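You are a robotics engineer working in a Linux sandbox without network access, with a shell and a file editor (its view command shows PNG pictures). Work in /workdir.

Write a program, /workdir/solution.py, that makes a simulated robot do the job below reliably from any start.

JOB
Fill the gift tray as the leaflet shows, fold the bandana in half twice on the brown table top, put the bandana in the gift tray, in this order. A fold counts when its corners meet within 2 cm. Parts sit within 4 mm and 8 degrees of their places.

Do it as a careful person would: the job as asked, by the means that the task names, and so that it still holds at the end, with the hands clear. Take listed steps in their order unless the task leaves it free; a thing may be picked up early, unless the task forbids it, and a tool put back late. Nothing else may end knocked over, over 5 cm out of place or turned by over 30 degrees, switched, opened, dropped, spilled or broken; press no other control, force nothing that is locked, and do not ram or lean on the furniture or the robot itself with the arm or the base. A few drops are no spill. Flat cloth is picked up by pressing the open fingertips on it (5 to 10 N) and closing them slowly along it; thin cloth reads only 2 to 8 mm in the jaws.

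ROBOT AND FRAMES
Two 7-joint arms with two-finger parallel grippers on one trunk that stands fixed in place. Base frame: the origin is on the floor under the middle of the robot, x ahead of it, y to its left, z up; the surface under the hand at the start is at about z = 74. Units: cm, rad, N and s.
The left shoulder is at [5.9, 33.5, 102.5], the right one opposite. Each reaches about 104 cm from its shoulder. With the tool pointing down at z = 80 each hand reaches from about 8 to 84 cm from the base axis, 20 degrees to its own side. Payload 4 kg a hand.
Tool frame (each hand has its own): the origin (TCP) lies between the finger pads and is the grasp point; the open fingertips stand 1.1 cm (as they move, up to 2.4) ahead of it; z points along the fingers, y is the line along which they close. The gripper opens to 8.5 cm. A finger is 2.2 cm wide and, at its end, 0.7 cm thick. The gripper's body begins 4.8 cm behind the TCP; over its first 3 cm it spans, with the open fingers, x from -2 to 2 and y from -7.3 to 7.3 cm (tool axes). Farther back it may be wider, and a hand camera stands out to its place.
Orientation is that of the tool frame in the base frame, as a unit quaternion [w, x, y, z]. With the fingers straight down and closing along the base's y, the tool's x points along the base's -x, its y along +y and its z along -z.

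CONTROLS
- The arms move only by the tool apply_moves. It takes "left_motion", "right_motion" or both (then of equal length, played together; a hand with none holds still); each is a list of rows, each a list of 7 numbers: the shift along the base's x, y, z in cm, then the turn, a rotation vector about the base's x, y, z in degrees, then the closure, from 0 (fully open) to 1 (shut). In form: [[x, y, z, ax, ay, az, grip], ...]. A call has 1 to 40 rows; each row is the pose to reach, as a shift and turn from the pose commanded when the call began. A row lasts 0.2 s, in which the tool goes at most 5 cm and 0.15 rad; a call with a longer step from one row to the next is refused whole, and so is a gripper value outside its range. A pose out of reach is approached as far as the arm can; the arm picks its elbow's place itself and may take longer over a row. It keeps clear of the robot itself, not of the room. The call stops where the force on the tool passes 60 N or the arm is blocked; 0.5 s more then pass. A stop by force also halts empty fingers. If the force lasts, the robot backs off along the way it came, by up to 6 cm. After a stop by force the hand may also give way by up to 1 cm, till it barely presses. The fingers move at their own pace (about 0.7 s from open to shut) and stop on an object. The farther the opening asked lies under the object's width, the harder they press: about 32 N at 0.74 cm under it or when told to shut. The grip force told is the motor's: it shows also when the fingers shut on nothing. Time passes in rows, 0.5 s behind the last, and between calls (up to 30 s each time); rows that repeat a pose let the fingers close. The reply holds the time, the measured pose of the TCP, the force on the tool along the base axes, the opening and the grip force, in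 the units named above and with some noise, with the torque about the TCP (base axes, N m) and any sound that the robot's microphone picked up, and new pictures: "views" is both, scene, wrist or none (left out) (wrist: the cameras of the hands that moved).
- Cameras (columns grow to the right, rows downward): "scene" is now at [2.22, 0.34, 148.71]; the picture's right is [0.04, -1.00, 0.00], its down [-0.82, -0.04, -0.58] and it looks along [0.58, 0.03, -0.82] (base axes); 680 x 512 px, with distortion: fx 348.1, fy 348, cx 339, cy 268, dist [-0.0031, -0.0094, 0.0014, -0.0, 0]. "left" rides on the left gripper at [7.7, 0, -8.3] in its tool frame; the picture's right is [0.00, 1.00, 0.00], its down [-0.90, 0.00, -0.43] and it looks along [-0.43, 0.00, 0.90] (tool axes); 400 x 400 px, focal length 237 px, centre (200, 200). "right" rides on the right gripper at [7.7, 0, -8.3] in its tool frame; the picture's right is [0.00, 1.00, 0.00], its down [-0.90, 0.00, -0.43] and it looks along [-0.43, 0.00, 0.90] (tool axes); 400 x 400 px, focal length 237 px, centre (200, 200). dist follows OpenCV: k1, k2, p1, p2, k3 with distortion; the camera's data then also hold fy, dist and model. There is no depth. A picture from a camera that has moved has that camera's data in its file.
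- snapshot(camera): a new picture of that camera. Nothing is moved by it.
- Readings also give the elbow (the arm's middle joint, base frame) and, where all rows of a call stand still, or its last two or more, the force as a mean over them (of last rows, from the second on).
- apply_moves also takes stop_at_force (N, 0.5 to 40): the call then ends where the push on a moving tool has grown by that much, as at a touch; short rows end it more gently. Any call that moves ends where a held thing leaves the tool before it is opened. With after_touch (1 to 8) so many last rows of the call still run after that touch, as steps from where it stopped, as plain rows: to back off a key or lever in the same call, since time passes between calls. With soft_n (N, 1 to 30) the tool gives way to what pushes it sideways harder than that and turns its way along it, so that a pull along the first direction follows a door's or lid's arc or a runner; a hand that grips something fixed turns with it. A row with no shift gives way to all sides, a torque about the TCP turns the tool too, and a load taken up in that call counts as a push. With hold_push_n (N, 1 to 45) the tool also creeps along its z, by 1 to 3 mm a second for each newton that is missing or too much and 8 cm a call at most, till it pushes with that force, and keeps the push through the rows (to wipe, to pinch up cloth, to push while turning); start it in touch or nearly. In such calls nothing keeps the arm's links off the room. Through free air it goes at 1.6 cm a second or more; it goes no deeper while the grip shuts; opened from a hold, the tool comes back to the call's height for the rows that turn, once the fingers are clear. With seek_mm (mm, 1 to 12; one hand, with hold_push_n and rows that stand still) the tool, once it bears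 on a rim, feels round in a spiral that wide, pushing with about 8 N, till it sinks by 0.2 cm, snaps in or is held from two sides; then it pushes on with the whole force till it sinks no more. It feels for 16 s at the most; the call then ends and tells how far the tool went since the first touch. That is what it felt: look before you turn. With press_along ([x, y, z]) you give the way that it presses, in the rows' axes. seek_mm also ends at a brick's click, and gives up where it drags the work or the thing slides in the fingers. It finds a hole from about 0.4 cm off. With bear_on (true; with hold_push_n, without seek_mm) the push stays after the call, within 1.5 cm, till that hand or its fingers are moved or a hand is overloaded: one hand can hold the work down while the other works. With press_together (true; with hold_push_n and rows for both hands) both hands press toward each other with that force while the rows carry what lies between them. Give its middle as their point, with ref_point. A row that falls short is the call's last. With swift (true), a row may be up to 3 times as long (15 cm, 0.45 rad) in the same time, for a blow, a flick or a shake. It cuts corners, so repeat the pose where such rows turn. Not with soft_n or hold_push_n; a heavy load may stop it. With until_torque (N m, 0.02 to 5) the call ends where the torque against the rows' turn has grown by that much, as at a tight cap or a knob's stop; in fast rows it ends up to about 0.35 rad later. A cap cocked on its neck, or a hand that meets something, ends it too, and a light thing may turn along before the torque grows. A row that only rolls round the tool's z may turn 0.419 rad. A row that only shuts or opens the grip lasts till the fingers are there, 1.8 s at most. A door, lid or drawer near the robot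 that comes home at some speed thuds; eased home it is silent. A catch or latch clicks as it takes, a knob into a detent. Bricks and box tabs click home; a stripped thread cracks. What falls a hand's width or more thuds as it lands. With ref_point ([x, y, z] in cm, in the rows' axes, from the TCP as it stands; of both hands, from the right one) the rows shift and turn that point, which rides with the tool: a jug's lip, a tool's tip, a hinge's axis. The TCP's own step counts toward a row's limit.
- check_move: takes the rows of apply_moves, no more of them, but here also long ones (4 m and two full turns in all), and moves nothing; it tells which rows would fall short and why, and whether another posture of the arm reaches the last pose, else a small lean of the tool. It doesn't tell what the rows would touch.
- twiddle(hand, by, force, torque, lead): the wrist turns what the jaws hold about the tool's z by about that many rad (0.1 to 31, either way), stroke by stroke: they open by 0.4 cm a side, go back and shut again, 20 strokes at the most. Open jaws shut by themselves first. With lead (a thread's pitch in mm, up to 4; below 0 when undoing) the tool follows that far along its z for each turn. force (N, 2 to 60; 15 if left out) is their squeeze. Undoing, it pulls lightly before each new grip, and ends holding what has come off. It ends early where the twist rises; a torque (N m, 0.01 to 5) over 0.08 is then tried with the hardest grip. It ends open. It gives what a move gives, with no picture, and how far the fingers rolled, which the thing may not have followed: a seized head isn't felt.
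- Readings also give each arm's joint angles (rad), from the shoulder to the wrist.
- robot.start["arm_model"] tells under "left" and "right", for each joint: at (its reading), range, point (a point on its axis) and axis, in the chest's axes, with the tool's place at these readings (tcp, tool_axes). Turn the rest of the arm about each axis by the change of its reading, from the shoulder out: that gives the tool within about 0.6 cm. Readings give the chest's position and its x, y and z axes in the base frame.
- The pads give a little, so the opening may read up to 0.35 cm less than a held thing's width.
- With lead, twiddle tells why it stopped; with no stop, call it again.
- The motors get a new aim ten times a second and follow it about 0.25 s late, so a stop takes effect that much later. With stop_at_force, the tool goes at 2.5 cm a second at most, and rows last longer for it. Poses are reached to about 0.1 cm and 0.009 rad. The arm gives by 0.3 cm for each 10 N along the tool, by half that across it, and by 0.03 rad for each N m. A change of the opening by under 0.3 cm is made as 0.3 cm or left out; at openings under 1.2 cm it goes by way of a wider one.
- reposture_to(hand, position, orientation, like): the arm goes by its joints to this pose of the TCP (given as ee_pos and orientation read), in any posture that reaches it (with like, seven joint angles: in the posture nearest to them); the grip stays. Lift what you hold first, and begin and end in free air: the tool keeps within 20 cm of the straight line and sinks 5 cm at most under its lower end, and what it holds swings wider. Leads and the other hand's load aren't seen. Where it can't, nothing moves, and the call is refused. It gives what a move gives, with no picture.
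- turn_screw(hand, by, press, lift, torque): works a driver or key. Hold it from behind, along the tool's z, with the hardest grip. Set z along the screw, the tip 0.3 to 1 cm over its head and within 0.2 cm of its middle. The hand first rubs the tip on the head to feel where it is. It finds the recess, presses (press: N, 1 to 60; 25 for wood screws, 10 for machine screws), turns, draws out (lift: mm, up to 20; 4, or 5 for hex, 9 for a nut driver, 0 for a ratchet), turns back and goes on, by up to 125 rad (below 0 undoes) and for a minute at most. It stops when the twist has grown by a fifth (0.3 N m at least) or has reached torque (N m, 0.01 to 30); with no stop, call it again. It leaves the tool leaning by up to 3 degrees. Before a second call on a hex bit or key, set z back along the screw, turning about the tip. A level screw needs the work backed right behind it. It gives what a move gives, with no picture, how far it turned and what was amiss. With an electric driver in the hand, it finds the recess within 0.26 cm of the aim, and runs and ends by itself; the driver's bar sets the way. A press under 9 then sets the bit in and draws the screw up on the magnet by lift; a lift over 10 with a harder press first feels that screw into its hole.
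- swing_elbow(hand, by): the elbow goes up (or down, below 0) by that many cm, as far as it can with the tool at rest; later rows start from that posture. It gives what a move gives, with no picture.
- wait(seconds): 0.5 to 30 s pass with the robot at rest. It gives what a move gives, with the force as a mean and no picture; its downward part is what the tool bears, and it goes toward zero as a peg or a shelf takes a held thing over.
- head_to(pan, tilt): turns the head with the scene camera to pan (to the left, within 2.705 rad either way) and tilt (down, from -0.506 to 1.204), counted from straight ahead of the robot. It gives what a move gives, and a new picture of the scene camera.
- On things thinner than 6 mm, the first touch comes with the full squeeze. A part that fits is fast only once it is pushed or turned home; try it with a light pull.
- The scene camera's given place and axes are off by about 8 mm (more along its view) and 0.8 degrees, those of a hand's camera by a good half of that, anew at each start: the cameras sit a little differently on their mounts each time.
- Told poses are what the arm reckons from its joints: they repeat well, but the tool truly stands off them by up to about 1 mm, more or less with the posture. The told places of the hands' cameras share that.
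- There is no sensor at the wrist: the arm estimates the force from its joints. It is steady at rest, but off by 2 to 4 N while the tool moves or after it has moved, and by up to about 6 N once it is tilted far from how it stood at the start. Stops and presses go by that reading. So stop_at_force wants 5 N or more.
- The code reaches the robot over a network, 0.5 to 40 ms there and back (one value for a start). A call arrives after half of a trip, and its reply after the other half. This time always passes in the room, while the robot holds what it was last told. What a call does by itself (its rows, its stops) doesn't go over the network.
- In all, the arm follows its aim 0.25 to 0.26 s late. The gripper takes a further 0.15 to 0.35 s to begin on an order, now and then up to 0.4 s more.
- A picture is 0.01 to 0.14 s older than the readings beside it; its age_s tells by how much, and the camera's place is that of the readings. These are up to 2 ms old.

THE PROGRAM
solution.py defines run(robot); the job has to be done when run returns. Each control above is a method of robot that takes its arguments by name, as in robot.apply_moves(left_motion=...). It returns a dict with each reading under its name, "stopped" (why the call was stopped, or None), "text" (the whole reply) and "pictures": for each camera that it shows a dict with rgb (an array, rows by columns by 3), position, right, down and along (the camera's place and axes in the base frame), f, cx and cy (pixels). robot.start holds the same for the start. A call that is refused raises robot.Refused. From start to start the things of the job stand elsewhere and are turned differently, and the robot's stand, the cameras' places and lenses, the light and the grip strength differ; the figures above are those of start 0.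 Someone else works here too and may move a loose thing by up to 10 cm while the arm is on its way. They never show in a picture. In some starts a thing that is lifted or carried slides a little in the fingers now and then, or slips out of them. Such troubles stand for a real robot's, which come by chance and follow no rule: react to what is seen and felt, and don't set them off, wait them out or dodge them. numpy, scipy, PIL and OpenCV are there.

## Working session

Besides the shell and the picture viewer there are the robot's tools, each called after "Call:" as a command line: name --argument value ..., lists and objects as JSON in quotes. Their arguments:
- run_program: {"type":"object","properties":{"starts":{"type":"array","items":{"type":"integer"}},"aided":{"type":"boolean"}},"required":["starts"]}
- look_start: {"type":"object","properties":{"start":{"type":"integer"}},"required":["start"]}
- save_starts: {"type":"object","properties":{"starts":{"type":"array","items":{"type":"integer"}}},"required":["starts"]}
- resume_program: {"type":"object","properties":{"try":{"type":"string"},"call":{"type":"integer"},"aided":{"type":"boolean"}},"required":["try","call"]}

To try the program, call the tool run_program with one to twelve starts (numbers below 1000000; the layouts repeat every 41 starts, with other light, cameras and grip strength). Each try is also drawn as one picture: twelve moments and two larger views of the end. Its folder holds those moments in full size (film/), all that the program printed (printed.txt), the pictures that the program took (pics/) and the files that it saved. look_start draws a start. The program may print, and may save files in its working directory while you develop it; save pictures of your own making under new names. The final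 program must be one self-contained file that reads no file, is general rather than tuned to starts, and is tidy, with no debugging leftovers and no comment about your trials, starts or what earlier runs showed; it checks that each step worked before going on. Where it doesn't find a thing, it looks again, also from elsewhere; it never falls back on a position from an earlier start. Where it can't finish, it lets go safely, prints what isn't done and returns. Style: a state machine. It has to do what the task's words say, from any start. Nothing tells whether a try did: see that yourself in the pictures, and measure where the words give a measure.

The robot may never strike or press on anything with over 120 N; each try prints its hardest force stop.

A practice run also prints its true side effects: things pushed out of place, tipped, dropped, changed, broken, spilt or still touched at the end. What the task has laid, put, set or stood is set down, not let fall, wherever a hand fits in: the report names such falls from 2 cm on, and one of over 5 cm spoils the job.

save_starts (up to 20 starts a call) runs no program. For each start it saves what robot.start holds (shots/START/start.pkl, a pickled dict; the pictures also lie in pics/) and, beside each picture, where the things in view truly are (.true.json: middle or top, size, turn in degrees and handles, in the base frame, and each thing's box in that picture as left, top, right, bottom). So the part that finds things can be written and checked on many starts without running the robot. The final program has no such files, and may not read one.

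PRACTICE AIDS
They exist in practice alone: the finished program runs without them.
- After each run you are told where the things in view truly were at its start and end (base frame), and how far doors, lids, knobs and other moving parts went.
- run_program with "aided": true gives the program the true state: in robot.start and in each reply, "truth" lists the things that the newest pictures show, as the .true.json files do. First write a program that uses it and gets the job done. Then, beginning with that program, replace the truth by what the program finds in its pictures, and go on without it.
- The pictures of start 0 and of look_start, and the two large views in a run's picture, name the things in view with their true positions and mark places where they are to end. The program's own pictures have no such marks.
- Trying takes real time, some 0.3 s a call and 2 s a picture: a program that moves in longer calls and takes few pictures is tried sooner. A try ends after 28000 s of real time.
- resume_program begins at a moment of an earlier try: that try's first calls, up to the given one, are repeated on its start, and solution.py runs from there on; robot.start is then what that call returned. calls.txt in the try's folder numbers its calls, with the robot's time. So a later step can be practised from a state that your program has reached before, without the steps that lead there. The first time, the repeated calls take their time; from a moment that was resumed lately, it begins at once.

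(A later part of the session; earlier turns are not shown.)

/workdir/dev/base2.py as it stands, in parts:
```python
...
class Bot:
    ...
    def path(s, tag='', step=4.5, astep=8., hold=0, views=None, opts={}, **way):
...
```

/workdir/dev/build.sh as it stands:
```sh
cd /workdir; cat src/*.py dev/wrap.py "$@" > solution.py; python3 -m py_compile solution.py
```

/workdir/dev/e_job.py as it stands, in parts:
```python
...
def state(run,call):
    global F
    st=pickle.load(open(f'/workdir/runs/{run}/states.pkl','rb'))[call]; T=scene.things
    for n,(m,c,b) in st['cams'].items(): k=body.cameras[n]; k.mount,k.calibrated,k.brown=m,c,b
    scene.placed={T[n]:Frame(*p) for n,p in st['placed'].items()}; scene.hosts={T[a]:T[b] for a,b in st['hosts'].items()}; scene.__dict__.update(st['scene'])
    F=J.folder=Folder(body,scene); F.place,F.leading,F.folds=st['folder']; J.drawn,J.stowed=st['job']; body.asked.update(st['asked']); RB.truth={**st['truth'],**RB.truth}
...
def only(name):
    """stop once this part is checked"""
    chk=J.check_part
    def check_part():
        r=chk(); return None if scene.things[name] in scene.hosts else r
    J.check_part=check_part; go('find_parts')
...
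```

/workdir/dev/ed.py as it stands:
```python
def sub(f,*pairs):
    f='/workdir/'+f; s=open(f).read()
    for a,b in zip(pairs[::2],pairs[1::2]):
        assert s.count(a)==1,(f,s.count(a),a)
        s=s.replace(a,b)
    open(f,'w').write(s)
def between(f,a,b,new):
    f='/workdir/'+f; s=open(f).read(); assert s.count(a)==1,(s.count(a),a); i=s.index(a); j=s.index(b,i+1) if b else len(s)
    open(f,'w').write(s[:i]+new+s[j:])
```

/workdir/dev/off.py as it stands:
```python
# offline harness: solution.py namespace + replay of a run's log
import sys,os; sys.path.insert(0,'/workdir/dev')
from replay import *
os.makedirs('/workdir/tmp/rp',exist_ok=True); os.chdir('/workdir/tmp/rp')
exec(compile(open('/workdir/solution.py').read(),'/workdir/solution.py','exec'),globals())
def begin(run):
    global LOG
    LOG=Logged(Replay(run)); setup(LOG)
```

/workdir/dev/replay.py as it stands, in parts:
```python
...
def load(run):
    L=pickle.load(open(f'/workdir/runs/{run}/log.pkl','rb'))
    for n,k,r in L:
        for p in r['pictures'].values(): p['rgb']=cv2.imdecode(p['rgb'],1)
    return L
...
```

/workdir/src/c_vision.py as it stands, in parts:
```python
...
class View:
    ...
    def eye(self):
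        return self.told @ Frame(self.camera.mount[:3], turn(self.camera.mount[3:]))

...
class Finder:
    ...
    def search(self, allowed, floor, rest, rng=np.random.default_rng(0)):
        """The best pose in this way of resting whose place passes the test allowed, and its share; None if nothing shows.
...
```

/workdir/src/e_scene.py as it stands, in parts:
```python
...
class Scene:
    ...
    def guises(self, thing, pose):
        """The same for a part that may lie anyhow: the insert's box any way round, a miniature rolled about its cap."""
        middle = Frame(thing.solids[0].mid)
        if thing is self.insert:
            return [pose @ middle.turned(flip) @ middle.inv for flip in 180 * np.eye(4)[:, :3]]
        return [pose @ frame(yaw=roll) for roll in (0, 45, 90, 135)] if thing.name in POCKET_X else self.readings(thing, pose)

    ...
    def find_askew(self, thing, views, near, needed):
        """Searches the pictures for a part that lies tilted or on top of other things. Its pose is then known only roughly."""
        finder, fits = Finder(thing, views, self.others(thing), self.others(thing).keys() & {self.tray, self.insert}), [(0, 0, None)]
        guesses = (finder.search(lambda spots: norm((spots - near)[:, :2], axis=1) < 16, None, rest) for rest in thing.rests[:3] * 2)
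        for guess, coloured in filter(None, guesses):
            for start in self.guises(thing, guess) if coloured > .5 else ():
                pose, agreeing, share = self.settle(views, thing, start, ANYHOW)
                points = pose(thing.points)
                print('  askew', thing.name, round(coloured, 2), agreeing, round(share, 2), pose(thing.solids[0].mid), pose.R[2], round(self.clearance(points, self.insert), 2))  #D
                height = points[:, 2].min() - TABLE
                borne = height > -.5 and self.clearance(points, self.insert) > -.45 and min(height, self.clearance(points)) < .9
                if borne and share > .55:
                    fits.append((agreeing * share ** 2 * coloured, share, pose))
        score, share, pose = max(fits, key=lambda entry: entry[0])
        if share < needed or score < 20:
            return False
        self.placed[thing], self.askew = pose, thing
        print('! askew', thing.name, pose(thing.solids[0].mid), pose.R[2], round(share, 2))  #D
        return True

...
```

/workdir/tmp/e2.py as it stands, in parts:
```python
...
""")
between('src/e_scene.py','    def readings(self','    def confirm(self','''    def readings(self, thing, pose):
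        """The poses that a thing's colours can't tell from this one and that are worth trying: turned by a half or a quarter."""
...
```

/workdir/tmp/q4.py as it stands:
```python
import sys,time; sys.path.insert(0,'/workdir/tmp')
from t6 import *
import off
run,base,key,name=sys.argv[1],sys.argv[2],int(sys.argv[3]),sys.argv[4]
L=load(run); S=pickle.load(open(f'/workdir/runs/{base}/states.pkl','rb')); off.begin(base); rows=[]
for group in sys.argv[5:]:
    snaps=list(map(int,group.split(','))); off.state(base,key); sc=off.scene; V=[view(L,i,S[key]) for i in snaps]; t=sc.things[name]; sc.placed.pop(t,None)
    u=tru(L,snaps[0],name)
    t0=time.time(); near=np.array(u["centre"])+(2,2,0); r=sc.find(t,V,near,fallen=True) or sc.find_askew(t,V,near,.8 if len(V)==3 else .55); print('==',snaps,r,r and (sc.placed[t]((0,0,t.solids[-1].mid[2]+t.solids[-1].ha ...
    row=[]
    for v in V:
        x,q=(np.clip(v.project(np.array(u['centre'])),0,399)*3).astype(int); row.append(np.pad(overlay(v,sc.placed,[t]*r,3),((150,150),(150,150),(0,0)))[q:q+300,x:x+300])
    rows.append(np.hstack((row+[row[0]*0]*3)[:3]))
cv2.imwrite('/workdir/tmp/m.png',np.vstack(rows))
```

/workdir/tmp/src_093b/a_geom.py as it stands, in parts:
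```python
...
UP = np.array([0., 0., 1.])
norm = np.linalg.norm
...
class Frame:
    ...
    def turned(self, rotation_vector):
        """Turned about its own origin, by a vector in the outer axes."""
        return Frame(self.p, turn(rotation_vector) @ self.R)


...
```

```bash
cd /workdir && cat src/b_things.py && sed -n 1,355p src/c_vision.py
```

```text
# ---------------------------------------------------------------- the things (cm)

TABLE = 74.
TRAY_SIZE, TRAY_HEIGHT, TRAY_WALL = (21.8, 28.4), 3., .4
SLOT_Y, INSERT_Y, BED_Y = 6.93, 10.86, -3.9       # the divider, the insert and the bandana in the tray
INSERT_TOP, POCKET_DEPTH, WELL_DEPTH = 3.8, 1.6, 1.6
POCKET_X = {'yellow': -8.2, 'green': -5.1, 'blue': -2., 'pink': 1.1}
WELL_X, PEG_X, PEG_TOP, RING_HEIGHT = 4.75, 8.39, 6.6, 1.5
CLOTH_SIDE, DOT_PITCH = 33., 2.82


class Thing:
    """A rigid thing: its shape and its looks.

    solids are its body, looks the coloured shapes by which it is found, edges the lines by which it is
    measured, spins the turns about its upright axis that leave it as it was, and rests the ways it may lie
    other than upright. hoops are further edges of a round thing that show when it lies on its side.
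    A pale thing's edges are lighter inside than outside, which tells them from others near by."""

    def __init__(self, name, solids, edges, spins=(0,), looks=None, grain=.45, rests=(), hoops=(), pale=False):
        self.name, self.solids, self.edges, self.spins, self.hoops, self.pale = name, solids, np.vstack(edges), spins, hoops, pale
        self.looks, self.grain, self.rests = looks or solids, grain, [Frame(), *rests]
        self.radius = norm(solids[0].mid[:2]) + norm(solids[0].half[:2])
        self.points = np.vstack([solid.skin(.7)[0] for solid in solids] + [self.edges[::2, :3]])

    def on_its_flank(self, pose):
        return self.solids[0].round and abs(pose.R[2, 2]) < .6

    def looks_in(self, pose):
        radius, _, half = self.solids[0].half
        return [Solid(0, 0, 2 * radius, 0, 2 * half, self.looks[0].colour)] if self.on_its_flank(pose) else self.looks

    def edges_in(self, pose, eye):
        if not self.on_its_flank(pose):
            return self.edges
        local, (radius, _, half) = pose.inv(eye), self.solids[0].half
        spread = np.degrees(np.arccos(radius / max(norm(local[:2]), radius)))
        feet = [radius * towards(heading(local) + side * spread) for side in (1, -1)]
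        return np.vstack([self.edges, *self.hoops, *(line(foot, foot + 2 * half * UP, .15) for foot in feet)])

    def distance(self, points, pose):
        local = pose.inv(points)
        return np.min([solid.distance(local) for solid in self.solids], 0)


def lying(rotation_vector, height):
    return Frame(height * UP, turn(rotation_vector))


def upright(pose):
    return pose.R[2, 2] > .8


def alike(pose, other, thing):
    """Whether two poses of a thing are the same for all that matters to a grip."""
    angle = min(norm(turn_of(pose.R @ frame(yaw=spin).R @ other.R.T)) for spin in thing.spins)
    return norm(pose.p - other.p) < .7 and angle < 8


def make_things():
    """Each thing stands on the origin of its own frame."""
    (width, length), any_spin = TRAY_SIZE, range(0, 360, 15)
    walls = [Solid(side * (width - TRAY_WALL) / 2, 0, (TRAY_WALL, length), 0, TRAY_HEIGHT) for side in (-1, 1)]
    walls += [Solid(0, side * (length - TRAY_WALL) / 2, (width, TRAY_WALL), 0, TRAY_HEIGHT) for side in (-1, 1)]
    ribs = [(i * 10.25, SLOT_Y + j * .85) for i in (-1, 1) for j in (-1, 1)]
    things = [
        Thing('tray', walls + [Solid(0, 0, TRAY_SIZE, 0, TRAY_WALL)] + [Solid(x, y, (.5, .4), 0, TRAY_HEIGHT) for x, y in ribs],
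              [box_edges((21.86, 28.4), 0, TRAY_HEIGHT)],
              looks=[Solid(0, 0, TRAY_SIZE, 0, TRAY_HEIGHT, 'pale')], grain=2., pale=True),
        Thing('divider', [Solid(0, 0, (20.9, 1.2), 0, 3.6, 'gold')],
              [box_edges((20.9, 1.22), 0, 3.56)] + [line((x, -.61, z), (x, .61, z), .15) for x in (-10.45, 10.45) for z in (0, 3.56)], (0, 180), grain=.8,
              rests=[lying((90, 0, 0), .6), lying((0, 7.2, 0), 1.3), lying((0, 0, 0), TRAY_HEIGHT - TRAY_WALL)]),
        Thing('insert', [Solid(0, 0, (20, 5.6), 0, INSERT_TOP, 'red'), Solid(PEG_X, 0, 1.5, INSERT_TOP, PEG_TOP, 'red')],
              [box_edges((20, 5.56), 0, INSERT_TOP), circle(WELL_X, 0, INSERT_TOP, 3.3), circle(PEG_X, 0, PEG_TOP, 1.5)]
              + [rectangle(x, 0, INSERT_TOP, (2.48, 1.67)) for x in POCKET_X.values()]
              + [circle(x, -1.85, INSERT_TOP, 1.2) for x in POCKET_X.values()], grain=1., rests=[lying((90, 0, 0), 2.8)]),
        Thing('pot', [Solid(0, 0, 3.2, 0, 3.3)], [circle(0, 0, 0, 3.15), circle(0, 0, 3.2, 3.22)], any_spin,
              looks=[Solid(0, 0, 3.2, 2.2, 3.2, 'pale')], rests=[lying((0, 90, 0), 1.6)],
              hoops=[circle(0, 0, z, 3.2) for z in (2.08, 2.44)]),
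        Thing('leaflet', [Solid(0, 0, (42, .4), 0, 29.7)], [line((-21, 0, 0), (21, 0, 0))]),
        Thing('left hand', [Solid(0, 0, (4, 12), -5, 2.5), Solid(0, 0, (8, 14.6), -30, -5), Solid(7.7, 0, (4, 4), -11, -7.5)],
              [line((0, 0, -30), (0, 0, 0))])]
    for colour in POCKET_X:
        body, cap = Solid(0, 0, (2.4, 1.6), 0, 3.5, 'gold' if colour == 'yellow' else colour), Solid(0, 0, 1.3, 3.5, 5, 'gold')
        things.append(Thing(colour, [body, cap], [box_edges((2.37, 1.53), 0, 3.43), circle(0, 0, 4.93, 1.3)], (0, 180),
                            rests=[lying((90, 0, 0), .8), lying((0, 90, 0), 1.2)]))
    for name, looks in (('gold ring', Solid(0, 0, 2.6, .4, RING_HEIGHT, 'gold', 1.5)), ('silver ring', Solid(0, 0, 2.7, 1.4, 1.45, 'pale', 1.8))):
        things.append(Thing(name, [Solid(0, 0, 2.6, 0, RING_HEIGHT)], [circle(0, 0, 1.46, 2.61), circle(0, 0, 1.46, 1.93)],
                            any_spin, looks=[looks], grain=.3, rests=[lying((0, 90, 0), 1.3)],
                            hoops=[circle(0, 0, .02, 2.61), circle(0, 0, .02, 1.93)]))
    return {thing.name: thing for thing in things}


# ---------------------------------------------------------------- seeing

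def tip_reach(opening):
    """How far the fingertips stand ahead of the TCP."""
    return np.sqrt(32.66 - (opening / 2 - .55) ** 2) - 3.255


def finger_shades(opening):
    """Boxes in the tool frame that cover all that the palm and the fingers hide from the hand's camera."""
    tip, palm = tip_reach(opening), Solid(0, 0, (3.6, 7), -8, -4.9)
    return [palm] + [Solid(0, side * (opening / 2 + middle), size, tip - far, tip - near) for side in (-1, 1)
                     for middle, size, far, near in ((.6, (2.6, 1.6), 2, -.2), (1., (2.8, 2.4), 4, 1.2), (1.9, (3.6, 4.2), 7.5, 3))]


def filled(mask):
    """A mask rid of specks, with its narrow gaps and its holes closed."""
    mask = cv2.morphologyEx(mask.astype(np.uint8), cv2.MORPH_OPEN, np.ones((2, 2), np.uint8))
    return ndimage.binary_fill_holes(cv2.morphologyEx(mask, cv2.MORPH_CLOSE, np.ones((15, 15), np.uint8)))


class Camera:
    """What is learnt about one camera: the error of its mount (cm, degrees), and how it shows the table's brown."""

    def __init__(self):
        self.mount, self.calibrated, self.brown = np.zeros(6), False, None


class View:
    """One picture, with the camera that took it, its hand's tool at that moment, and points along the arms in view."""

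    def __init__(self, picture, camera, tool=None, opening=0., limbs=()):
        axes = np.array([picture['right'], picture['down'], picture['along']]).T
        self.told = Frame(picture['position'], Rotation.from_matrix(axes).as_matrix())
        self.camera, self.tool, self.limbs = camera, tool, limbs
        self.shades = finger_shades(opening) if tool else []
        self.f, self.centre = vec(picture['f'], picture.get('fy', picture['f'])), vec(picture['cx'], picture['cy']) - .5
        rgb = np.asarray(picture['rgb'], np.float32)
        if picture.get('dist') is not None:
            lens = np.array([[self.f[0], 0, self.centre[0]], [0, self.f[1], self.centre[1]], [0, 0, 1]])
            rgb = cv2.undistort(rgb, lens, vec(*picture['dist']))
        self.rgb, self.size = cv2.GaussianBlur(rgb, (0, 0), .7), vec(*rgb.shape[1::-1])

    def colour(self):
        """A mask for each colour, told by red and blue against green and by brightness, all against the table's."""
        if self.camera.brown is None:
            self.camera.brown = self.table_colour()
        logs = np.log(self.rgb + 4) - self.camera.brown
        red, blue, light = logs[..., 0] - logs[..., 1], logs[..., 2] - logs[..., 1], logs.mean(2)
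        brown = (np.abs(red) < .12) & (np.abs(blue + 1.7 * red) < .15)
        reddish = (red > .05) & (blue > .08) & (blue + red > .28)
        pale = (red > -.45) & (red < -.13) & (blue > .02) & (blue < .43) & (light > -.1)
        return {
            'brown': brown,
            'gold': (blue + 2 * red < -.21) & (blue < -.04) & (red > -.2) & (red < .3),
            'green': (red < -.2) & (blue < np.minimum(-.25 - red, .15)),
            'teal': (red < -.62) & (blue > .22) & (blue < .52),
            'blue': (red < -.1) & (blue > .2 + .7 * np.minimum(-red, .3) + .25 * np.maximum(-.45 - red, 0)),
            'red': reddish,
            'pink': reddish & (red - light < .65),
            'pale': pale,
            'white': pale & (blue > .24),
            'black': (light < -.6) & (red < -.1) & (blue > .05) & (blue < .4)}

    @property
    def eye(self):
        return self.told @ Frame(self.camera.mount[:3], turn(self.camera.mount[3:]))

    def logs_at(self, points):
        pixels = self.project(points)
        return np.log(self.sample(pixels[None, self.inside(pixels)])[0] + 4)

    def table_colour(self):
        """The commonest brown in the direction of the table top."""
        found = self.logs_at(np.array(list(itertools.product(range(35, 90), range(-65, 45), [TABLE])), float))
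        tint, middle = found[:, [0, 2]] - found[:, [1]], vec(.33, -.38)
        for width in (.18, .13, .1, .1):
            apart = norm(tint - middle, axis=1)
            chosen = apart <= max(width, np.quantile(apart, .05))
            middle = np.median(tint[chosen], 0)
        return np.median(found[chosen], 0)

    def take_colours_from(self, tray_pose):
        """The table's sheen shifts its colour in close views; the tray's matt floor is the steadier standard."""
        floor = np.array(list(itertools.product(range(-6, 7), range(-8, 9), [TRAY_WALL])), float)
        self.camera.brown = np.median(self.logs_at(tray_pose(floor)), 0) - (.58, .815, 1.)

    def project(self, points):
        q = self.eye.inv(points)
        return q[..., :2] / np.maximum(q[..., 2:], .5) * self.f + self.centre

    def inside(self, pixels, margin=1):
        return ((pixels >= margin) & (pixels <= self.size - 1 - margin)).all(-1)

    def ground(self, pixels, z):
        """Where the rays of these pixels meet the level z."""
        eye = self.eye
        rays = np.c_[(pixels - self.centre) / self.f, np.ones(len(pixels))] @ eye.R.T
        return eye.p + rays * ((z - eye.p[2]) / np.minimum(rays[:, 2], -.05))[:, None]

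    def sample(self, pixels, image=None):
        pixels = pixels.astype(np.float32)
        return cv2.remap(self.rgb if image is None else image, pixels[..., 0], pixels[..., 1], cv2.INTER_CUBIC,
                         borderMode=cv2.BORDER_REPLICATE)

    def sees(self, points, placed, own=None):
        """Which points are in the picture and hidden neither by the fingers nor by the placed things."""
        eye, seen = self.eye.p, self.inside(self.project(points), 4)
        for thing, pose in placed.items():
            local, origin = pose.inv(points), pose.inv(eye)
            for solid in thing.solids:
                seen &= ~solid.hides(local, origin, -.09 if thing is own else .1)
        for solid in self.shades:
            seen &= ~solid.hides(self.tool.inv(points), self.tool.inv(eye))
        return seen

    def cover(self, placed):
        """A mask of the pixels that the arms, the fingers and the placed things take up."""
        mask = np.zeros(self.rgb.shape[:2], np.uint8)
        corners = np.array(list(itertools.product((-1, 1), repeat=3)))
        shapes = [(pose, solid, 1.5 if thing.name == 'leaflet' else .3) for thing, pose in placed.items() for solid in thing.solids]
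        for pose, solid, margin in shapes + [(self.tool, solid, 0) for solid in self.shades]:
            points = pose(solid.mid + corners * (solid.half + margin))
            if self.eye.inv(points)[:, 2].max() > 1:
                cv2.fillConvexPoly(mask, cv2.convexHull(np.round(self.project(points)).astype(np.int32)), 1)
        for point in self.limbs:
            depth = self.eye.inv(point)[2]
            if depth > 12:
                cv2.circle(mask, np.round(self.project(point)).astype(int).tolist(), int(8 * self.f[0] / depth), 1, -1)
        return mask > 0

    def cloth(self):
        """A mask of the bandana with its white pattern."""
        return filled(self.colour['teal'])

    def pattern(self):
        """A mask of the white pattern in a picture from close over the bandana, where nothing else is so poor in red."""
        red, green, _ = np.moveaxis(self.rgb, 2, 0)
        teal = red < .7 * green
        return filled(teal) & ~teal & (red > .75 * np.median(green[teal]))


class Finder:
    """Finds a thing by colour: a pose is good where its shape covers its colours and just outside they end.

    It isn't sought where the others are, but for those that it may lie on; on the tray's cream only white counts as pale."""

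    def __init__(self, thing, views, others, below=()):
        self.thing, self.views, self.maps = thing, views, []
        for view in views:
            unknown = view.cover({other: others[other] for other in others if other not in below}) | view.colour['black'] | view.cloth()
            pale = np.where(view.cover({other: others[other] for other in below}), view.colour['white'], view.colour['pale'])
            masks, against = {**view.colour, 'pale': pale}, np.where(view.colour['brown'], -1, -.3)
            self.maps.append(np.array([np.pad(np.where(masks[solid.colour], 1, against) * ~unknown, 1) for solid in thing.looks]))

    def skin(self, looks, grow):
        skins = [solid.grown(grow).skin(self.thing.grain) for solid in looks]
        parts = [(points, areas, np.full(len(points), index)) for index, (points, areas) in enumerate(skins)]
        points, areas, colour = (np.concatenate(column) for column in zip(*parts))
        scatter = np.random.default_rng(0).uniform(-.4, .4, points.shape) * self.thing.grain
        return points + np.cross(scatter, areas / norm(areas, axis=1, keepdims=True)), areas, colour

    def rate(self, skins, R, p):
        """For each pose its score, and the share of its visible area that shows its colours."""
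        sums = np.zeros((2, 3, len(p)))
        for view, evidence in zip(self.views, self.maps):
            eye = view.eye
            spin, shift = (eye.R.T @ R).astype(np.float32), eye.inv(p).astype(np.float32)
            for k, (points, areas, colour) in enumerate(skins):
                q = spin @ points.T.astype(np.float32) + shift[:, :, None]
                depth = np.maximum(q[:, 2], 2)
                area = np.maximum(-((spin @ areas.T.astype(np.float32)) * q).sum(1), 0) / depth ** 3 * view.f[0] ** 2
                u, v = (np.clip(q[:, i] / depth * view.f[i] + view.centre[i] + 1.5, 0, view.size[i] + 1).astype(int) for i in (0, 1))
                found = evidence[colour, v, u]
                sums[k] += (area * found).sum(1), (area * (found > 0)).sum(1), (area * (found != 0)).sum(1)
        (score, coloured, seen), (_, coloured_wide, seen_wide) = sums
        spill = np.clip((coloured_wide - coloured) / np.maximum(seen_wide - seen, .15 * seen + 1), 0, 1)
        return score + .3 * coloured - 1.2 * spill * coloured, coloured / (seen + 10)

    def spots(self, z, rng):
        """Places at the level z within the blobs of the thing's colour; the middle of a blob of about its size counts most."""
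        spots, chances = [], []
        for view, evidence in zip(self.views, self.maps):
            _, labels, blobs, centres = cv2.connectedComponentsWithStats((evidence[0, 1:-1, 1:-1] > 0).astype(np.uint8))
            v, u = np.nonzero(labels)
            area = blobs[labels[v, u], cv2.CC_STAT_AREA] * (norm(view.ground(np.c_[u, v], z) - view.eye.p, axis=1) / view.f[0]) ** 2
            ratio = area / (4 * self.thing.looks[0].half[0] * self.thing.looks[0].half[1])
            inward = (rng.uniform(size=len(u)) ** .3 * (ratio < 3))[:, None]
            spots.append(view.ground(np.c_[u, v] * (1 - inward) + centres[labels[v, u]] * inward, z))
            chances.append(np.minimum(3 * ratio, 1) / np.maximum(ratio / 3, 1) ** 2)
        return np.vstack(spots), np.concatenate(chances)

    def search(self, allowed, floor, rest, rng=np.random.default_rng(0)):
        """The best pose in this way of resting whose place passes the test allowed, and its share; None if nothing shows.

        With no floor given, the thing may be tilted from that way and lie on top of others."""
        looks, loose = self.thing.looks_in(rest), floor is None
        height, skins = rest(looks[0].mid)[2], [self.skin(looks, grow) for grow in (0, .7 * self.thing.grain)]
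        levels = TABLE + height + np.linspace(0, 5, 9)[:None if loose else 1]
        spots, chances = (np.concatenate(column) for column in zip(*(self.spots(z, rng) for z in levels)))
        chances = chances * allowed(spots)
        if not chances.any():
            return None
        count, swing = int(np.clip(np.count_nonzero(chances), 400, 2500)), 50 / self.thing.radius
        tries = np.c_[spots[rng.choice(len(spots), count, p=chances / chances.sum())], rng.normal(size=(count, 3)) * (999, 15 * loose, 15 * loose)]
        for spread in np.repeat((2., 1.4, 1., .7, .5, .3, .2, .12, .07), 1 + loose):
            if not loose:
                tries[:, 2] = floor(tries) + height
            R = Rotation.from_euler('ZYX', tries[:, 3:], degrees=True).as_matrix() @ rest.R
            p = tries[:, :3] - R @ looks[0].mid
            score, share = self.rate(skins, R, p)
            order = np.argsort(-np.where(allowed(p), score, -np.inf))[:int(4 + 25 * spread)]
            scatter = spread * self.thing.grain * vec(1, 1, 1, swing, loose * swing, loose * 20)
            tries = np.vstack([tries[order], np.repeat(tries[order], 8, 0) + rng.normal(size=(8 * len(order), 6)) * scatter])
            tries[len(order)::4, 3] += 90 * (spread > .9)
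        return Frame(p[order[0]], R[order[0]]), share[order[0]]


class Match:
    """The edges of a picture that lie nearest to the visible edges of a thing, within about sigma pixels."""

    def __init__(self, view, thing, placed, sigma):
        self.view, self.thing, pose = view, thing, placed[thing]
        edges = thing.edges_in(pose, view.eye.p)
        rays = edges[:, :3] - pose.inv(view.eye.p)
        end_on = np.abs((rays * edges[:, 3:]).sum(1)) > .95 * norm(rays, axis=1)
        edges = edges[view.sees(pose(edges[:, :3]), placed, thing) & ~end_on]
        self.points, self.count, self.agreeing = edges[:, :3], len(edges), 0
        if not len(edges):
            return
        pixels = view.project(pose(self.points))
        along = view.project(pose(self.points + .05 * edges[:, 3:])) - pixels
        self.normals = along[:, ::-1] * (1, -1) / np.maximum(norm(along, axis=1, keepdims=True), 1e-9)
        steps = np.arange(-3 * sigma - 1, 3 * sigma + 1.01, .5)
        profile = view.sample(pixels[:, None] + self.normals[:, None] * steps[:, None])
        change, steps = profile[:, 2:] - profile[:, :-2], steps[1:-1]
        slope = norm(change, axis=2)
        if thing.pale:
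            slope *= (change[..., 2] > 0) | (edges[:, 5:] > 0)
        peak = np.pad((slope[:, 1:-1] >= slope[:, 2:]) & (slope[:, 1:-1] >= slope[:, :-2]), ((0, 0), (1, 1)))
        k = np.clip((peak * np.minimum(slope, 30) * np.exp(-.5 * (steps / sigma) ** 2)).argmax(1), 1, len(steps) - 2)
        rows = np.arange(len(k))
        before, top, after = slope[rows, k - 1], slope[rows, k], slope[rows, k + 1]
        offset = steps[k] + .25 * (before - after) / np.minimum(before - 2 * top + after, -1e-6) * peak[rows, k]
        self.pixels = pixels + self.normals * offset[:, None]
        self.weights = np.clip((top - 3) / 12, 0, 1) * peak[rows, k]
        self.agreeing = int(((self.weights > .2) & (np.abs(offset) < 1.3)).sum())

    def linear(self, pose):
        """The misses in pixels, and how they change with the thing's pose and with the camera's mount."""
        eye, points = self.view.eye, pose(self.points)
        q = eye.inv(points)
        across = self.normals * self.view.f / q[:, 2:]
        a = np.c_[across, -(across * q[:, :2]).sum(1) / q[:, 2]]
        world = a @ eye.R.T
        miss = ((self.view.project(points) - self.pixels) * self.normals).sum(1)
        return miss, np.c_[world, np.radians(np.cross(points - pose.p, world))], -np.c_[a, np.radians(np.cross(q, a))]


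def freedom(shifts, turns, axes=np.eye(3)):
    """How far a pose may be off along and about the given axes (cm, degrees), as the weights of a prior."""
    return np.kron(np.eye(2), axes) @ np.diag(1 / np.r_[shifts, turns] ** 2) @ np.kron(np.eye(2), axes.T)


ON_THE_TABLE, ANYHOW = freedom((3, 3, .02), (.02, .02, 30)), freedom((1, 1, 1), (20, 20, 20))


def solve(matches, placed, priors, sigma, camera=None):
    """Moves the things in priors (thing: expected pose and freedom), and the camera's mount, onto the matches."""
    slot = {thing: np.arange(6) + 6 * k + 6 for k, thing in enumerate(priors)}
    for _ in range(3):
        H, g = np.zeros((6 + 6 * len(slot),) * 2), np.zeros(6 + 6 * len(slot))
        H[:6, :6] = np.eye(6) * (3 if camera else 1e12)
        g[:6] = 3 * camera.mount if camera else 0
        for thing, (expected, weight) in priors.items():
            H[np.ix_(slot[thing], slot[thing])] = weight
            g[slot[thing]] = weight @ np.r_[placed[thing].p - expected.p, turn_of(placed[thing].R @ expected.R.T)]
        for match in matches:
            if match.count:
                miss, by_pose, by_mount = match.linear(placed[match.thing])
                J, index = np.c_[by_mount, by_pose], np.r_[:6, slot[match.thing]]
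                weight = match.weights / (1 + (miss / (.6 * sigma)) ** 2) ** 2
                H[np.ix_(index, index)] += J.T @ (weight[:, None] * J)
                g[index] += J.T @ (weight * miss)
        step = -np.linalg.solve(H, g)
        for thing, index in slot.items():
            placed[thing] = placed[thing].shifted(step[index[:3]]).turned(step[index[3:]])
        if camera:
            camera.mount = camera.mount + step[:6]


def fit(views, placed, priors, camera=None, sigmas=(4, 3, 2, 1.4, 1)):
    """Fits the things in priors to the pictures' edges. Tells for each how many edge points agree, and their share."""
    catch = min(view.f[0] / norm(view.eye.p - placed[thing].p) * thing.pale for view in views for thing in priors)
    for sigma in [wide for wide in (10, 6.5) if wide < catch] + list(sigmas):
        matches = [Match(view, thing, placed, sigma) for view in views for thing in priors]
        solve(matches, placed, priors, sigma, camera)
    result = {}
    for thing in priors:
        agreeing, count = np.sum([(m.agreeing, m.count) for m in matches if m.thing is thing], 0)
        result[thing] = agreeing, agreeing / max(count, 1)
    return result


def find_leaflet(view, others):
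    """The leaflet's pose by its foot: a pale line as long as itself, with bare table before it and beside it."""
    x, y = np.meshgrid(np.arange(30, 130, .5), np.arange(-100, 60, .5), indexing='ij')
    pixels, known = view.project(np.stack([x, y, 0 * x + TABLE], -1)), ~view.cover(others) & ~view.cloth()
    contrast = view.sample(pixels, (known * (view.colour['pale'] * 1. - view.colour['brown'])).astype(np.float32)) * view.inside(pixels)
    offsets, best = np.stack(np.meshgrid(*[np.arange(-30, 30.1, .5)] * 2, 0, indexing='ij'), -1)[:, :, 0], (.55, None)
    for yaw in range(-130, -49, 2):
        along, behind, _ = np.moveaxis(frame(yaw=yaw).inv(offsets), -1, 0)
        face, front = (np.abs(along) < 20.5) & (behind > 0) & (behind < 1.5), (np.abs(along) < 21) & (behind < 0) & (behind > -1.5)
        beside = (np.abs(along) > 22) & (np.abs(along) < 27) & (behind > 0) & (behind < 1.5)
        score = cv2.filter2D(contrast, -1, .4 * face / face.sum() - .3 * front / front.sum() - .3 * beside / beside.sum())
        k = np.unravel_index(score.argmax(), score.shape)
        if score[k] > best[0]:
            best = score[k], frame(x[k], y[k], TABLE, yaw) @ Frame(R=turn((-27, 0, 0)))
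    print('  leaflet', best[0], best[1] and (best[1].p, heading(best[1].R[:, 0])))  #D
    return best[1]


def divider_slip(view, pose):
    """How far the held divider is off this pose along itself, by where its gold ends under the camera."""
    end, steps = np.sign(pose.inv(view.eye.p)[0]), np.arange(-1.6, 1.61, .04)
    pixels = view.project(pose([[(end * (10.45 + step), 0, z) for step in steps] for z in (0, 3.56)]))
    gold = view.sample(pixels, view.colour['gold'].astype(np.float32)).min(0)
    last = np.argmax(np.cumsum(gold - .5))
    return end * steps[last] if 5 < last < len(steps) - 5 and view.inside(pixels[:, last + 4]).all() else 0.


def lid_shows(view, pose):
    """Whether the dark band under the pot's lid is at the end of it where this pose has the lid."""
    facing, heights = heading(pose.inv(view.eye.p)), np.arange(.3, 2.91, .1)
    points = pose([[1.6 * towards(facing + aside) + z * UP for z in heights] for aside in range(-30, 31, 10)])
    blue = view.sample(view.project(points))[..., 2].mean(0)
    return heights[np.argmax(ndimage.grey_closing(blue, 9) - blue)] > 1.6


def rib_signs(views, placed, tray):
    """How much more the tray's walls show ribs where its pose expects them than at the other end."""
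    signs = []
    for end in (1, -1):
        total = 1e-6
        for view, side in itertools.product(views, (-1, 1)):
            grid = np.stack(np.meshgrid(side * np.linspace(10.1, 10.4, 4), end * (SLOT_Y + np.arange(-2, 2.01, .1)), (2.4, 2.95),
                                        indexing='ij'), -1)
            points = placed[tray](grid.transpose(0, 2, 1, 3).reshape(8, -1, 3))
            if view.sees(points[-1], {t: pose for t, pose in placed.items() if t is not tray}).all():
                light = np.log(view.sample(view.project(points)).mean(2) + 4).reshape(4, 2, -1).mean(0)
                total += np.abs(light - ndimage.gaussian_filter1d(light, 6, mode='nearest'))[:, 6:-6].mean()
        signs.append(total)
    return signs[0] / signs[1]
```

View /workdir/tmp/m.png

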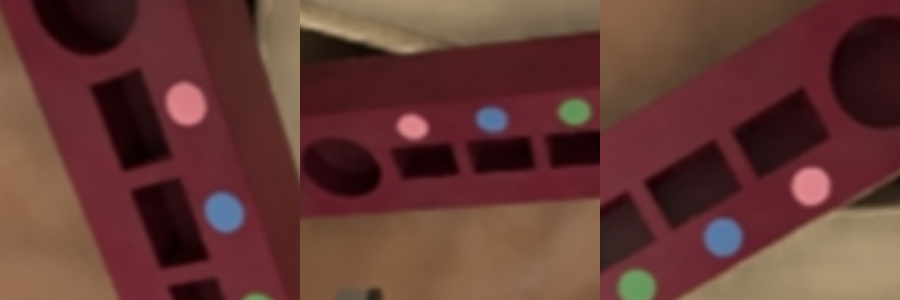

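```bash
cd /workdir && python3 - <<'E'
import sys; sys.path.insert(0,'dev')
from ed import *
sub('src/e_scene.py',"""            return [pose @ middle.turned(flip) @ middle.inv for flip in 180 * np.eye(4)[:, :3]]
""","""            return [pose @ middle.turned(yaw * UP).turned((roll, 0, 0)) @ middle.inv for yaw in (0, 180) for roll in range(0, 360, 30)]
""","""        guesses = (finder.search(lambda spots: norm((spots - near)[:, :2], axis=1) < 16, None, rest) for rest in thing.rests[:3] * 2)
""","""        rests = thing.rests if thing is self.insert else thing.rests[:3] * 2
        guesses = (finder.search(lambda spots: norm((spots - near)[:, :2], axis=1) < 16, None, rest) for rest in rests)
""")
E
sh dev/build.sh dev/e_job.py
(python3 tmp/q4.py 124_start208 124_start208 53 insert 55,57,59 131 2>&1 | grep -E '^(==|!)') & python3 tmp/q4.py 124_start225 124_start225 51 insert 53,55,58 2>&1 | sort -k5 -n -r | head -12; wait; for r in 121_start232 121_start229 123_start207 124_start210; do echo $r; grep -n -E '^!|STATE (find_parts|recover)|snapshot' runs/$r/calls.log | head -60 | cut -c1-130; done
```

```text
! askew insert [ 51.73 -25.36  78.21] [-0.16 -0.32  0.93] 0.96
  askew insert 0.91 1005 0.96 [ 51.74 -25.36  78.21] [-0.16 -0.32  0.93] 0.04
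  askew insert 0.91 1005 0.96 [ 51.73 -25.36  78.21] [-0.16 -0.32  0.93] 0.03
  askew insert 0.89 1005 0.96 [ 51.73 -25.36  78.21] [-0.16 -0.32  0.93] 0.03
  askew insert 0.89 1005 0.96 [ 51.73 -25.36  78.21] [-0.16 -0.32  0.93] 0.03
  askew insert 0.91 362 0.94 [ 51.75 -25.35  78.2 ] [-0.16  0.32 -0.93] 0.03
  askew insert 0.91 362 0.94 [ 51.75 -25.35  78.2 ] [ 0.16 -0.32 -0.93] 0.03
  askew insert 0.91 360 0.93 [ 51.75 -25.35  78.2 ] [ 0.16 -0.32 -0.93] 0.03
  askew insert 0.89 361 0.93 [ 51.75 -25.35  78.2 ] [-0.16  0.32 -0.93] 0.03
  askew insert 0.89 359 0.93 [ 51.75 -25.35  78.2 ] [-0.16  0.32 -0.93] 0.03
  askew insert 0.89 359 0.93 [ 51.75 -25.35  78.2 ] [ 0.16 -0.32 -0.93] 0.03
  askew insert 0.89 359 0.93 [ 51.75 -25.35  78.2 ] [ 0.16 -0.32 -0.93] 0.03
! askew insert [ 49.54 -53.17  77.81] [0.15 0.   0.99] 0.97
== [55, 57, 59] True (array([ 49.63, -53.37,  79.2 ]), 9) [49.7, -53.2, 79.2] 9 18.4s
! askew insert [55.32 -7.82 77.76] [ 0.14 -0.17 -0.97] 0.87
== [131] True (array([55.51, -7.58, 76.39]), 167) [55.6, -7.9, 76.1] 171 5.5s
121_start232
44:STATE find_parts None 0
54:! slid [ 63.56 -60.7 ] 166 [ 59.06 -55.34] 166 [-0.16  0.02]
123:! seat_part insert the right hand was stopped: stopped in row 5 (right hand): the held thing left the tool; t
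140:STATE recover insert 0
148:STATE find_parts insert 0
214:! slid in hand yellow [-0.05 -0.05  0.26] 0.85
248:! seat_part green the right hand was stopped: stopped in row 10 (right hand): the held thing left the tool; 
265:STATE recover green 0
273:STATE find_parts green 0
306:! rim green 0 1.43
316:! rim green 1 1.39
326:! rim green 2 1.38
360:! seat_part blue the right hand was stopped: stopped in row 16 (right hand): the held thing left the tool; 
377:STATE recover blue 0
385:STATE find_parts blue 0
444:! seat_part pink the pink has slipped from the fingers
461:STATE recover pink 0
469:STATE find_parts pink 0
492:! find_parts pink the pink is nowhere to be seen
506:STATE recover pink 1
513:STATE find_parts pink 1
536:! find_parts pink the pink is nowhere to be seen
550:STATE recover pink 2
557:STATE find_parts pink 2
581:! find_parts pink the pink is nowhere to be seen
595:STATE recover pink 3
602:STATE find_parts pink 3
625:! find_parts pink the pink is nowhere to be seen
639:STATE recover pink 4
646:STATE find_parts pink 4
669:! find_parts pink the pink is nowhere to be seen
683:STATE recover pink 5
690:STATE find_parts pink 5
713:! find_parts pink the pink is nowhere to be seen
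727:STATE recover pink 6
734:STATE find_parts pink 6
757:! find_parts pink the pink is nowhere to be seen
771:STATE recover pink 7
778:STATE find_parts pink 7
801:! find_parts pink the pink is nowhere to be seen
815:STATE recover pink 8
822:STATE find_parts pink 8
845:! find_parts pink the pink is nowhere to be seen
859:STATE recover pink 9
866:STATE find_parts pink 9
889:! find_parts pink the pink is nowhere to be seen
903:STATE recover pink 10
905:! GAVE UP seating the pink
909:! END insert -0.16 0.13 -0.00 pink 0.94 0.10 0.30 pot 14.73 -29.36 -2.60 gold ring 11.94 -36.88 -4.20 silver ring -13.74 -54.2
121_start229
44:STATE find_parts None 0
53:! slid [ 66.35 -36.81] -18 [ 62.35 -36.81] -18 [-0.29  0.21]
76:! seat_part divider the right hand was stopped: stopped in row 5 (right hand): the held thing left the tool; t
93:STATE recover divider 0
101:STATE find_parts divider 0
116:! pushed divider [88.37  3.92 76.48] [88.37  3.94 78.45] [40.98 18.59]
130:! pushed divider [87.91  3.7  76.48] [81.59  0.82 76.41] [40.98 18.59]
146:! pushed divider [82.58  1.05 76.55] [78.93 -0.62 76.63] [27.35 12.32]
162:! pushed divider [79.58 -0.3  76.55] [73.16 -3.2  76.56] [27.35 12.32]
185:! pushed divider [74.29 -2.59 76.48] [67.94 -5.39 76.59] [13.67  6.18]
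211:! pushed divider [68.75 -5.07 76.26] [62.43 -7.86 76.33] [0. 0.]
243:! pushed divider [ 69.42 -16.13  76.26] [ 63.79 -12.    76.29] [0. 0.]
279:! pushed divider [60.81 -1.83 76.26] [54.73 -5.39 76.27] [0. 0.]
314:! take_part divider the divider is nowhere to be seen
328:STATE recover divider 1
335:STATE find_parts divider 1
361:! find_parts divider the divider is nowhere to be seen
375:STATE recover divider 2
382:STATE find_parts divider 2
399:! GAVE UP seating the divider
403:! END divider -18.97 18.45 -1.60 insert -20.78 10.04 -0.40 yellow 28.75 1.19 -77.90 green 6.58 -3.63 -2.60 blue -2.74 -3.61 -2
123_start207
1:! job state('121_start207',134); spill('pot',0,-4,7,35,90); three('pot'); spill('silver ring',4,-9,7,40,0); three('silver ring')
18:! spilled pot {'name': 'hand cream pot', 'centre': [60.9, -39.1, 76.0], 'size': [3.2, 3.2, 3.3], 'yaw': 165.0, 'tilt': 0, 'foot
21:! look pot 13
24:! look pot 15
27:! look pot 17
43:! spilled silver ring {'name': 'silver scarf ring', 'centre': [68.6, -43.3, 75.1], 'size': [2.6, 2.6, 1.5], 'yaw': 17.0, 'tilt'
46:! look silver ring 30
49:! look silver ring 32
53:! look silver ring 35
69:! spilled gold ring {'name': 'gold scarf ring', 'centre': [55.7, -26.7, 77.9], 'size': [2.6, 2.6, 1.5], 'yaw': 5.0, 'tilt': 90,
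72:! look gold ring 48
75:! look gold ring 50
79:! look gold ring 53
80:! END divider 0.08 -0.19 -0.00 insert 0.19 0.12 -0.00 pot -3.24 -13.58 -2.20 gold ring -3.80 -0.49 -1.00 silver ring -3.12 -21.
124_start210
45:STATE find_parts None 0
144:! set down yellow [46.  4. 74.] 0.01
237:! slid in hand blue [ 0.18 -0.08  0.  ] 0.76
274:! set down pink [ 55. -11.  74.] 0.01
362:! seat_part gold ring the right hand was stopped: stopped in row 11 (right hand): the held thing left the tool; 
379:STATE recover gold ring 0
387:STATE find_parts gold ring 0
506:! seen0 pairs 31.7(-1.4 -31.7 -0.1) 32.6(32.5 -2.4 0.2) top 76.0
510:! draw [63.1  31.67] -93 [62.55  6.68] -90 [12.13  8.48]
517:! seen0 pairs 32.8(32.8 -0.2 -0.1) 32.8(-0.5 -32.8 -0.1) top 75.4 0.0
522:! crease 2.5 [-14.55   0.     1.  ] [14.55  0.   -1.  ] [ 62.29   7.8  179.3 ] [ 54.   4. 180.]
530:! pinch at 16.2 16.3 -16.6 -16.6 in 1.1 1.3 1.2 1.4 tilt 0.16 w 0.24 0.24
532:! sym 0.8 1.44 0.97
534:! sym -1.4 -1.44 0.95
539:! hang pairs 0.5(0.5 0.1 0.2) 1.4(1.3 -0.3 0.5) top 91.8 0.24 0.24
542:! laid pairs 0.4(0.3 0.1 0.2) 0.4(0.3 -0.1 0.2) top 76.2 0.24 0.24
553:! seen1 pairs 0.4(0.4 0.0 0.2) 0.5(0.4 -0.2 0.2) top 75.0
558:! crease 4.7 [ 4.74  0.   -1.  ] [-4.94 25.    1.  ] [ 60.75   4.22 270.49] [ 52.     8.   270.49]
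567:! pinch at -16.6 16.8 17.0 -16.6 in 2.6 2.7 2.9 2.8 tilt 0.07 w 0.35 0.35
572:! hang 1.4 al 0.2 -0.0 -0.7 0.5 sd 0.3 0.0 -0.2 -0.2 z -0.0 -0.1 -0.2 0.5 top 92.8 0.35 0.35
575:! laid 0.8 al 0.3 -0.0 -0.4 0.2 sd 0.2 0.1 -0.2 -0.1 top 77.4 0.35 0.35
588:! seen2 0.9 al 0.3 -0.1 -0.5 0.2 sd 0.2 0.0 -0.2 -0.1 top 76.0
596:! crease 0.1 [ 0  0 -1] [ 52.72   9.72 268.86] [ 58.85 -40.53 275.92]
604:! pinch at -12.2 -11.8 -11.4 -12.1 in 0.2 0.2 0.3 0.1 tilt 0.12 w 0.64
609:! hang 1.0 al 0.4 -0.1 -0.5 0.2 sd 0.2 0.1 -0.3 -0.0 top 84.0 0.64
612:! laid 0.7 al 0.2 -0.0 -0.2 0.1 sd 0.2 0.1 -0.2 -0.1 top 78.0 0.64
621:! seen2 0.7 al 0.2 -0.0 -0.2 0.1 sd 0.2 0.1 -0.2 -0.1 top 77.3
634:! seen2 0.6 al 0.2 0.1 -0.3 0.0 sd 0.2 0.1 -0.2 -0.0 top 76.6 0.0
641:! END divider 0.10 -0.20 -0.00 insert 0.34 0.06 -0.00 | cloth 0.6 at -0.0 -0.1 top 76.6 real 1135
```

```bash
cd /workdir && cat > tmp/ks.py <<'E'
import sys,pickle,re
sys.path.insert(0,'/workdir/tmp')
from t6 import *
run=sys.argv[1]; S=pickle.load(open(f'/workdir/runs/{run}/states.pkl','rb'))
L=load(run)
print(type(L), len(L))
txt=open(f'/workdir/runs/{run}/calls.txt').read().split('\n')
snaps=[int(l.split()[0].rstrip(':.')) for l in txt if 'snapshot' in l]
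for k in sorted(S):
    if S[k].get('name','') in ('find_parts',) or 1: print(k,S[k].get('name') or S[k].get('state'),[s for s in snaps if s>=k][:4],end=' | ')
E
python3 tmp/ks.py 121_start232 | cut -c1-2500; head -5 runs/121_start232/calls.txt | cut -c1-200; grep -n "def keep_state" -A12 dev/wrap.py
```

```text
<class 'list'> 456
14 find_parts [14, 17, 25, 28] | 25 fetch_tray [25, 28, 32, 35] | 33 seat_part [35, 39, 48, 50] | 46 check_part [48, 50, 54, 62] | 48 next_part [48, 50, 54, 62] | 55 seat_part [62, 64, 66, 70] | 56 recover [62, 64, 66, 70] | 62 find_parts [62, 64, 66, 70] | 64 fetch_tray [64, 66, 70, 73] | 71 seat_part [73, 80, 82, 86] | 79 check_part [80, 82, 86, 89] | 80 next_part [80, 82, 86, 89] | 87 seat_part [89, 91, 97, 99] | 96 check_part [97, 99, 103, 111] | 97 next_part [97, 99, 103, 111] | 104 seat_part [111, 113, 115, 119] | 105 recover [111, 113, 115, 119] | 111 find_parts [111, 113, 115, 119] | 113 fetch_tray [113, 115, 119, 122] | 120 seat_part [122, 124, 130, 136] | 147 check_part [148, 150, 154, 162] | 148 next_part [148, 150, 154, 162] | 155 seat_part [162, 164, 166, 170] | 156 recover [162, 164, 166, 170] | 162 find_parts [162, 164, 166, 170] | 164 fetch_tray [164, 166, 170, 173] | 171 seat_part [173, 175, 181, 183] | 180 check_part [181, 183, 187, 190] | 181 next_part [181, 183, 187, 190] | 188 seat_part [190, 196, 198, 200] | 190 recover [190, 196, 198, 200] | 196 find_parts [196, 198, 200, 202] | 217 recover [217, 222, 224, 226] | 222 find_parts [222, 224, 226, 228] | 243 recover [243, 248, 250, 252] | 248 find_parts [248, 250, 252, 254] | 270 recover [270, 275, 277, 279] | 275 find_parts [275, 277, 279, 281] | 296 recover [296, 301, 303, 305] | 301 find_parts [301, 303, 305, 307] | 322 recover [322, 327, 329, 331] | 327 find_parts [327,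 329, 331, 333] | 348 recover [348, 353, 355, 357] | 353 find_parts [353, 355, 357, 359] | 374 recover [374, 379, 381, 383] | 379 find_parts [379, 381, 383, 385] | 400 recover [400, 405, 407, 409] | 405 find_parts [405, 407, 409, 411] | 426 recover [426, 431, 433, 435] | 431 find_parts [431, 433, 435, 437] | 452 recover [452] | 
1 6.9 s reposture_to
2 16.0 s reposture_to
3 17.0 s head_to
4 17.1 s snapshot
5 21.1 s apply_moves
57:def keep_state(job,name):
58-    sc,F=job.scene,job.folder
59-    if F is None: return
60-    STATES[LOG.n]=dict(name=name,placed={t.name:(p.p,p.R) for t,p in sc.placed.items()},hosts={t.name:h.name for t,h in sc.hosts.items()},cams={n:(c.mount,c.calibrated,c.brown) for n,c in job.body.cameras.items()},
61-        scene={k:getattr(sc,k) for k in ('table','cloth_outline','cloth_middle','table_spots','home') if hasattr(sc,k)},folder=(F.place,F.leading,F.folds),job=(job.drawn,job.stowed),asked=dict(job.body.asked),truth=dict(LOG.truth)) if LOG.n not in STATES else STATES[LOG.n]
62-    pickle.dump(STATES,open('states.pkl','wb'))
63-def fm(v): return ' '.join('%.1f'%x for x in v)
64-def probe(tag,crease=0):
65-    """truth of the bandana's corners: along the heading from them to the cloth's middle"""
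66-    if 'truth' not in LOG.start and 'bandana' not in LOG.truth: return
67-    LOG.snapshot(camera='scene' if tag=='hang' else 'right'); t=LOG.truth['bandana']; c=np.array(t['own_corners']); d=norm(c[:,None]-c[None],axis=2)
68-    order=np.argsort(c[:,2]); w=[[r for _,_,r in LOG.log if 'left_gripper_width' in r][-1][h+'_gripper_width'] for h in HANDS]
69-    if d.max()>20:
```

```bash
cd /workdir && (python3 tmp/q4.py 121_start232 121_start232 196 pink 198,200,202 2>&1 | grep -E '^(==|!|  found)'; cp tmp/m.png tmp/m1.png; python3 tmp/q4.py 123_start207 121_start207 134 'gold ring' 48,50,53 2>&1 | grep -E '^(==|!|  found)' ) ; python3 tmp/ks.py 121_start229 | cut -c1-1500;  python3 tmp/ks.py 124_start210 | tr '|' '\n' | grep -E 'find_parts|recover'
```

```text
! askew pink [ 55.6  -66.39  79.1 ] [ 0.96 -0.    0.29] 0.9
== [198, 200, 202] True (array([ 54.9 , -66.21,  79.32]), 73) [54.9, -66.4, 79.4] 67 7.4s
! askew gold ring [ 55.62 -26.57  77.94] [ 1.   -0.06 -0.  ] 1.0
== [48, 50, 53] True (array([ 55.62, -26.57,  77.94]), 90) [55.7, -26.7, 77.9] 90 5.0s
<class 'list'> 155
14 find_parts [14, 16, 24, 26] | 24 fetch_tray [24, 26, 30, 38] | 31 seat_part [38, 40, 45, 51] | 32 recover [38, 40, 45, 51] | 38 find_parts [38, 40, 45, 51] | 40 fetch_tray [40, 45, 51, 57] | 43 take_part [45, 51, 57, 63] | 45 push_part [45, 51, 57, 63] | 49 take_part [51, 57, 63, 69] | 51 push_part [51, 57, 63, 69] | 55 take_part [57, 63, 69, 75] | 57 push_part [57, 63, 69, 75] | 61 take_part [63, 69, 75, 77] | 63 push_part [63, 69, 75, 77] | 67 take_part [69, 75, 77, 79] | 69 push_part [69, 75, 77, 79] | 73 take_part [75, 77, 79, 85] | 79 push_part [79, 85, 87, 93] | 83 take_part [85, 87, 93, 95] | 87 push_part [87, 93, 95, 97] | 91 take_part [93, 95, 97, 99] | 112 recover [112, 117, 119, 121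] | 117 find_parts [117, 119, 121, 123] | 138 recover [138, 143, 145, 147] | 143 find_parts [143, 145, 147, 149] | 151 fetch_tray [151] | 
14 find_parts [14, 17, 21, 24] 
 172 recover [178, 180, 182, 186] 
 178 find_parts [178, 180, 182, 186] 
```

```bash
cd /workdir && for r in 124_start208 124_start225; do python3 tmp/ks.py $r | tr '|' '\n' | grep -E 'find_parts|recover' | head -4; done; ls runs | tail -12; cat > tmp/queue.txt <<'E'
state('121_start229',38); only('divider')
state('124_start208',53); only('insert')
state('124_start225',51); only('insert')
E
```

```text
14 find_parts [14, 17, 21, 24] 
 47 recover [53, 55, 57, 59] 
 53 find_parts [53, 55, 57, 59] 
14 find_parts [14, 16, 20, 23] 
 45 recover [51, 53, 55, 58] 
 51 find_parts [51, 53, 55, 58] 
121_start232
121_start237
122_start229
123_start207
124_start208
124_start209
124_start210
124_start214
124_start219
124_start223
124_start224
124_start225
```

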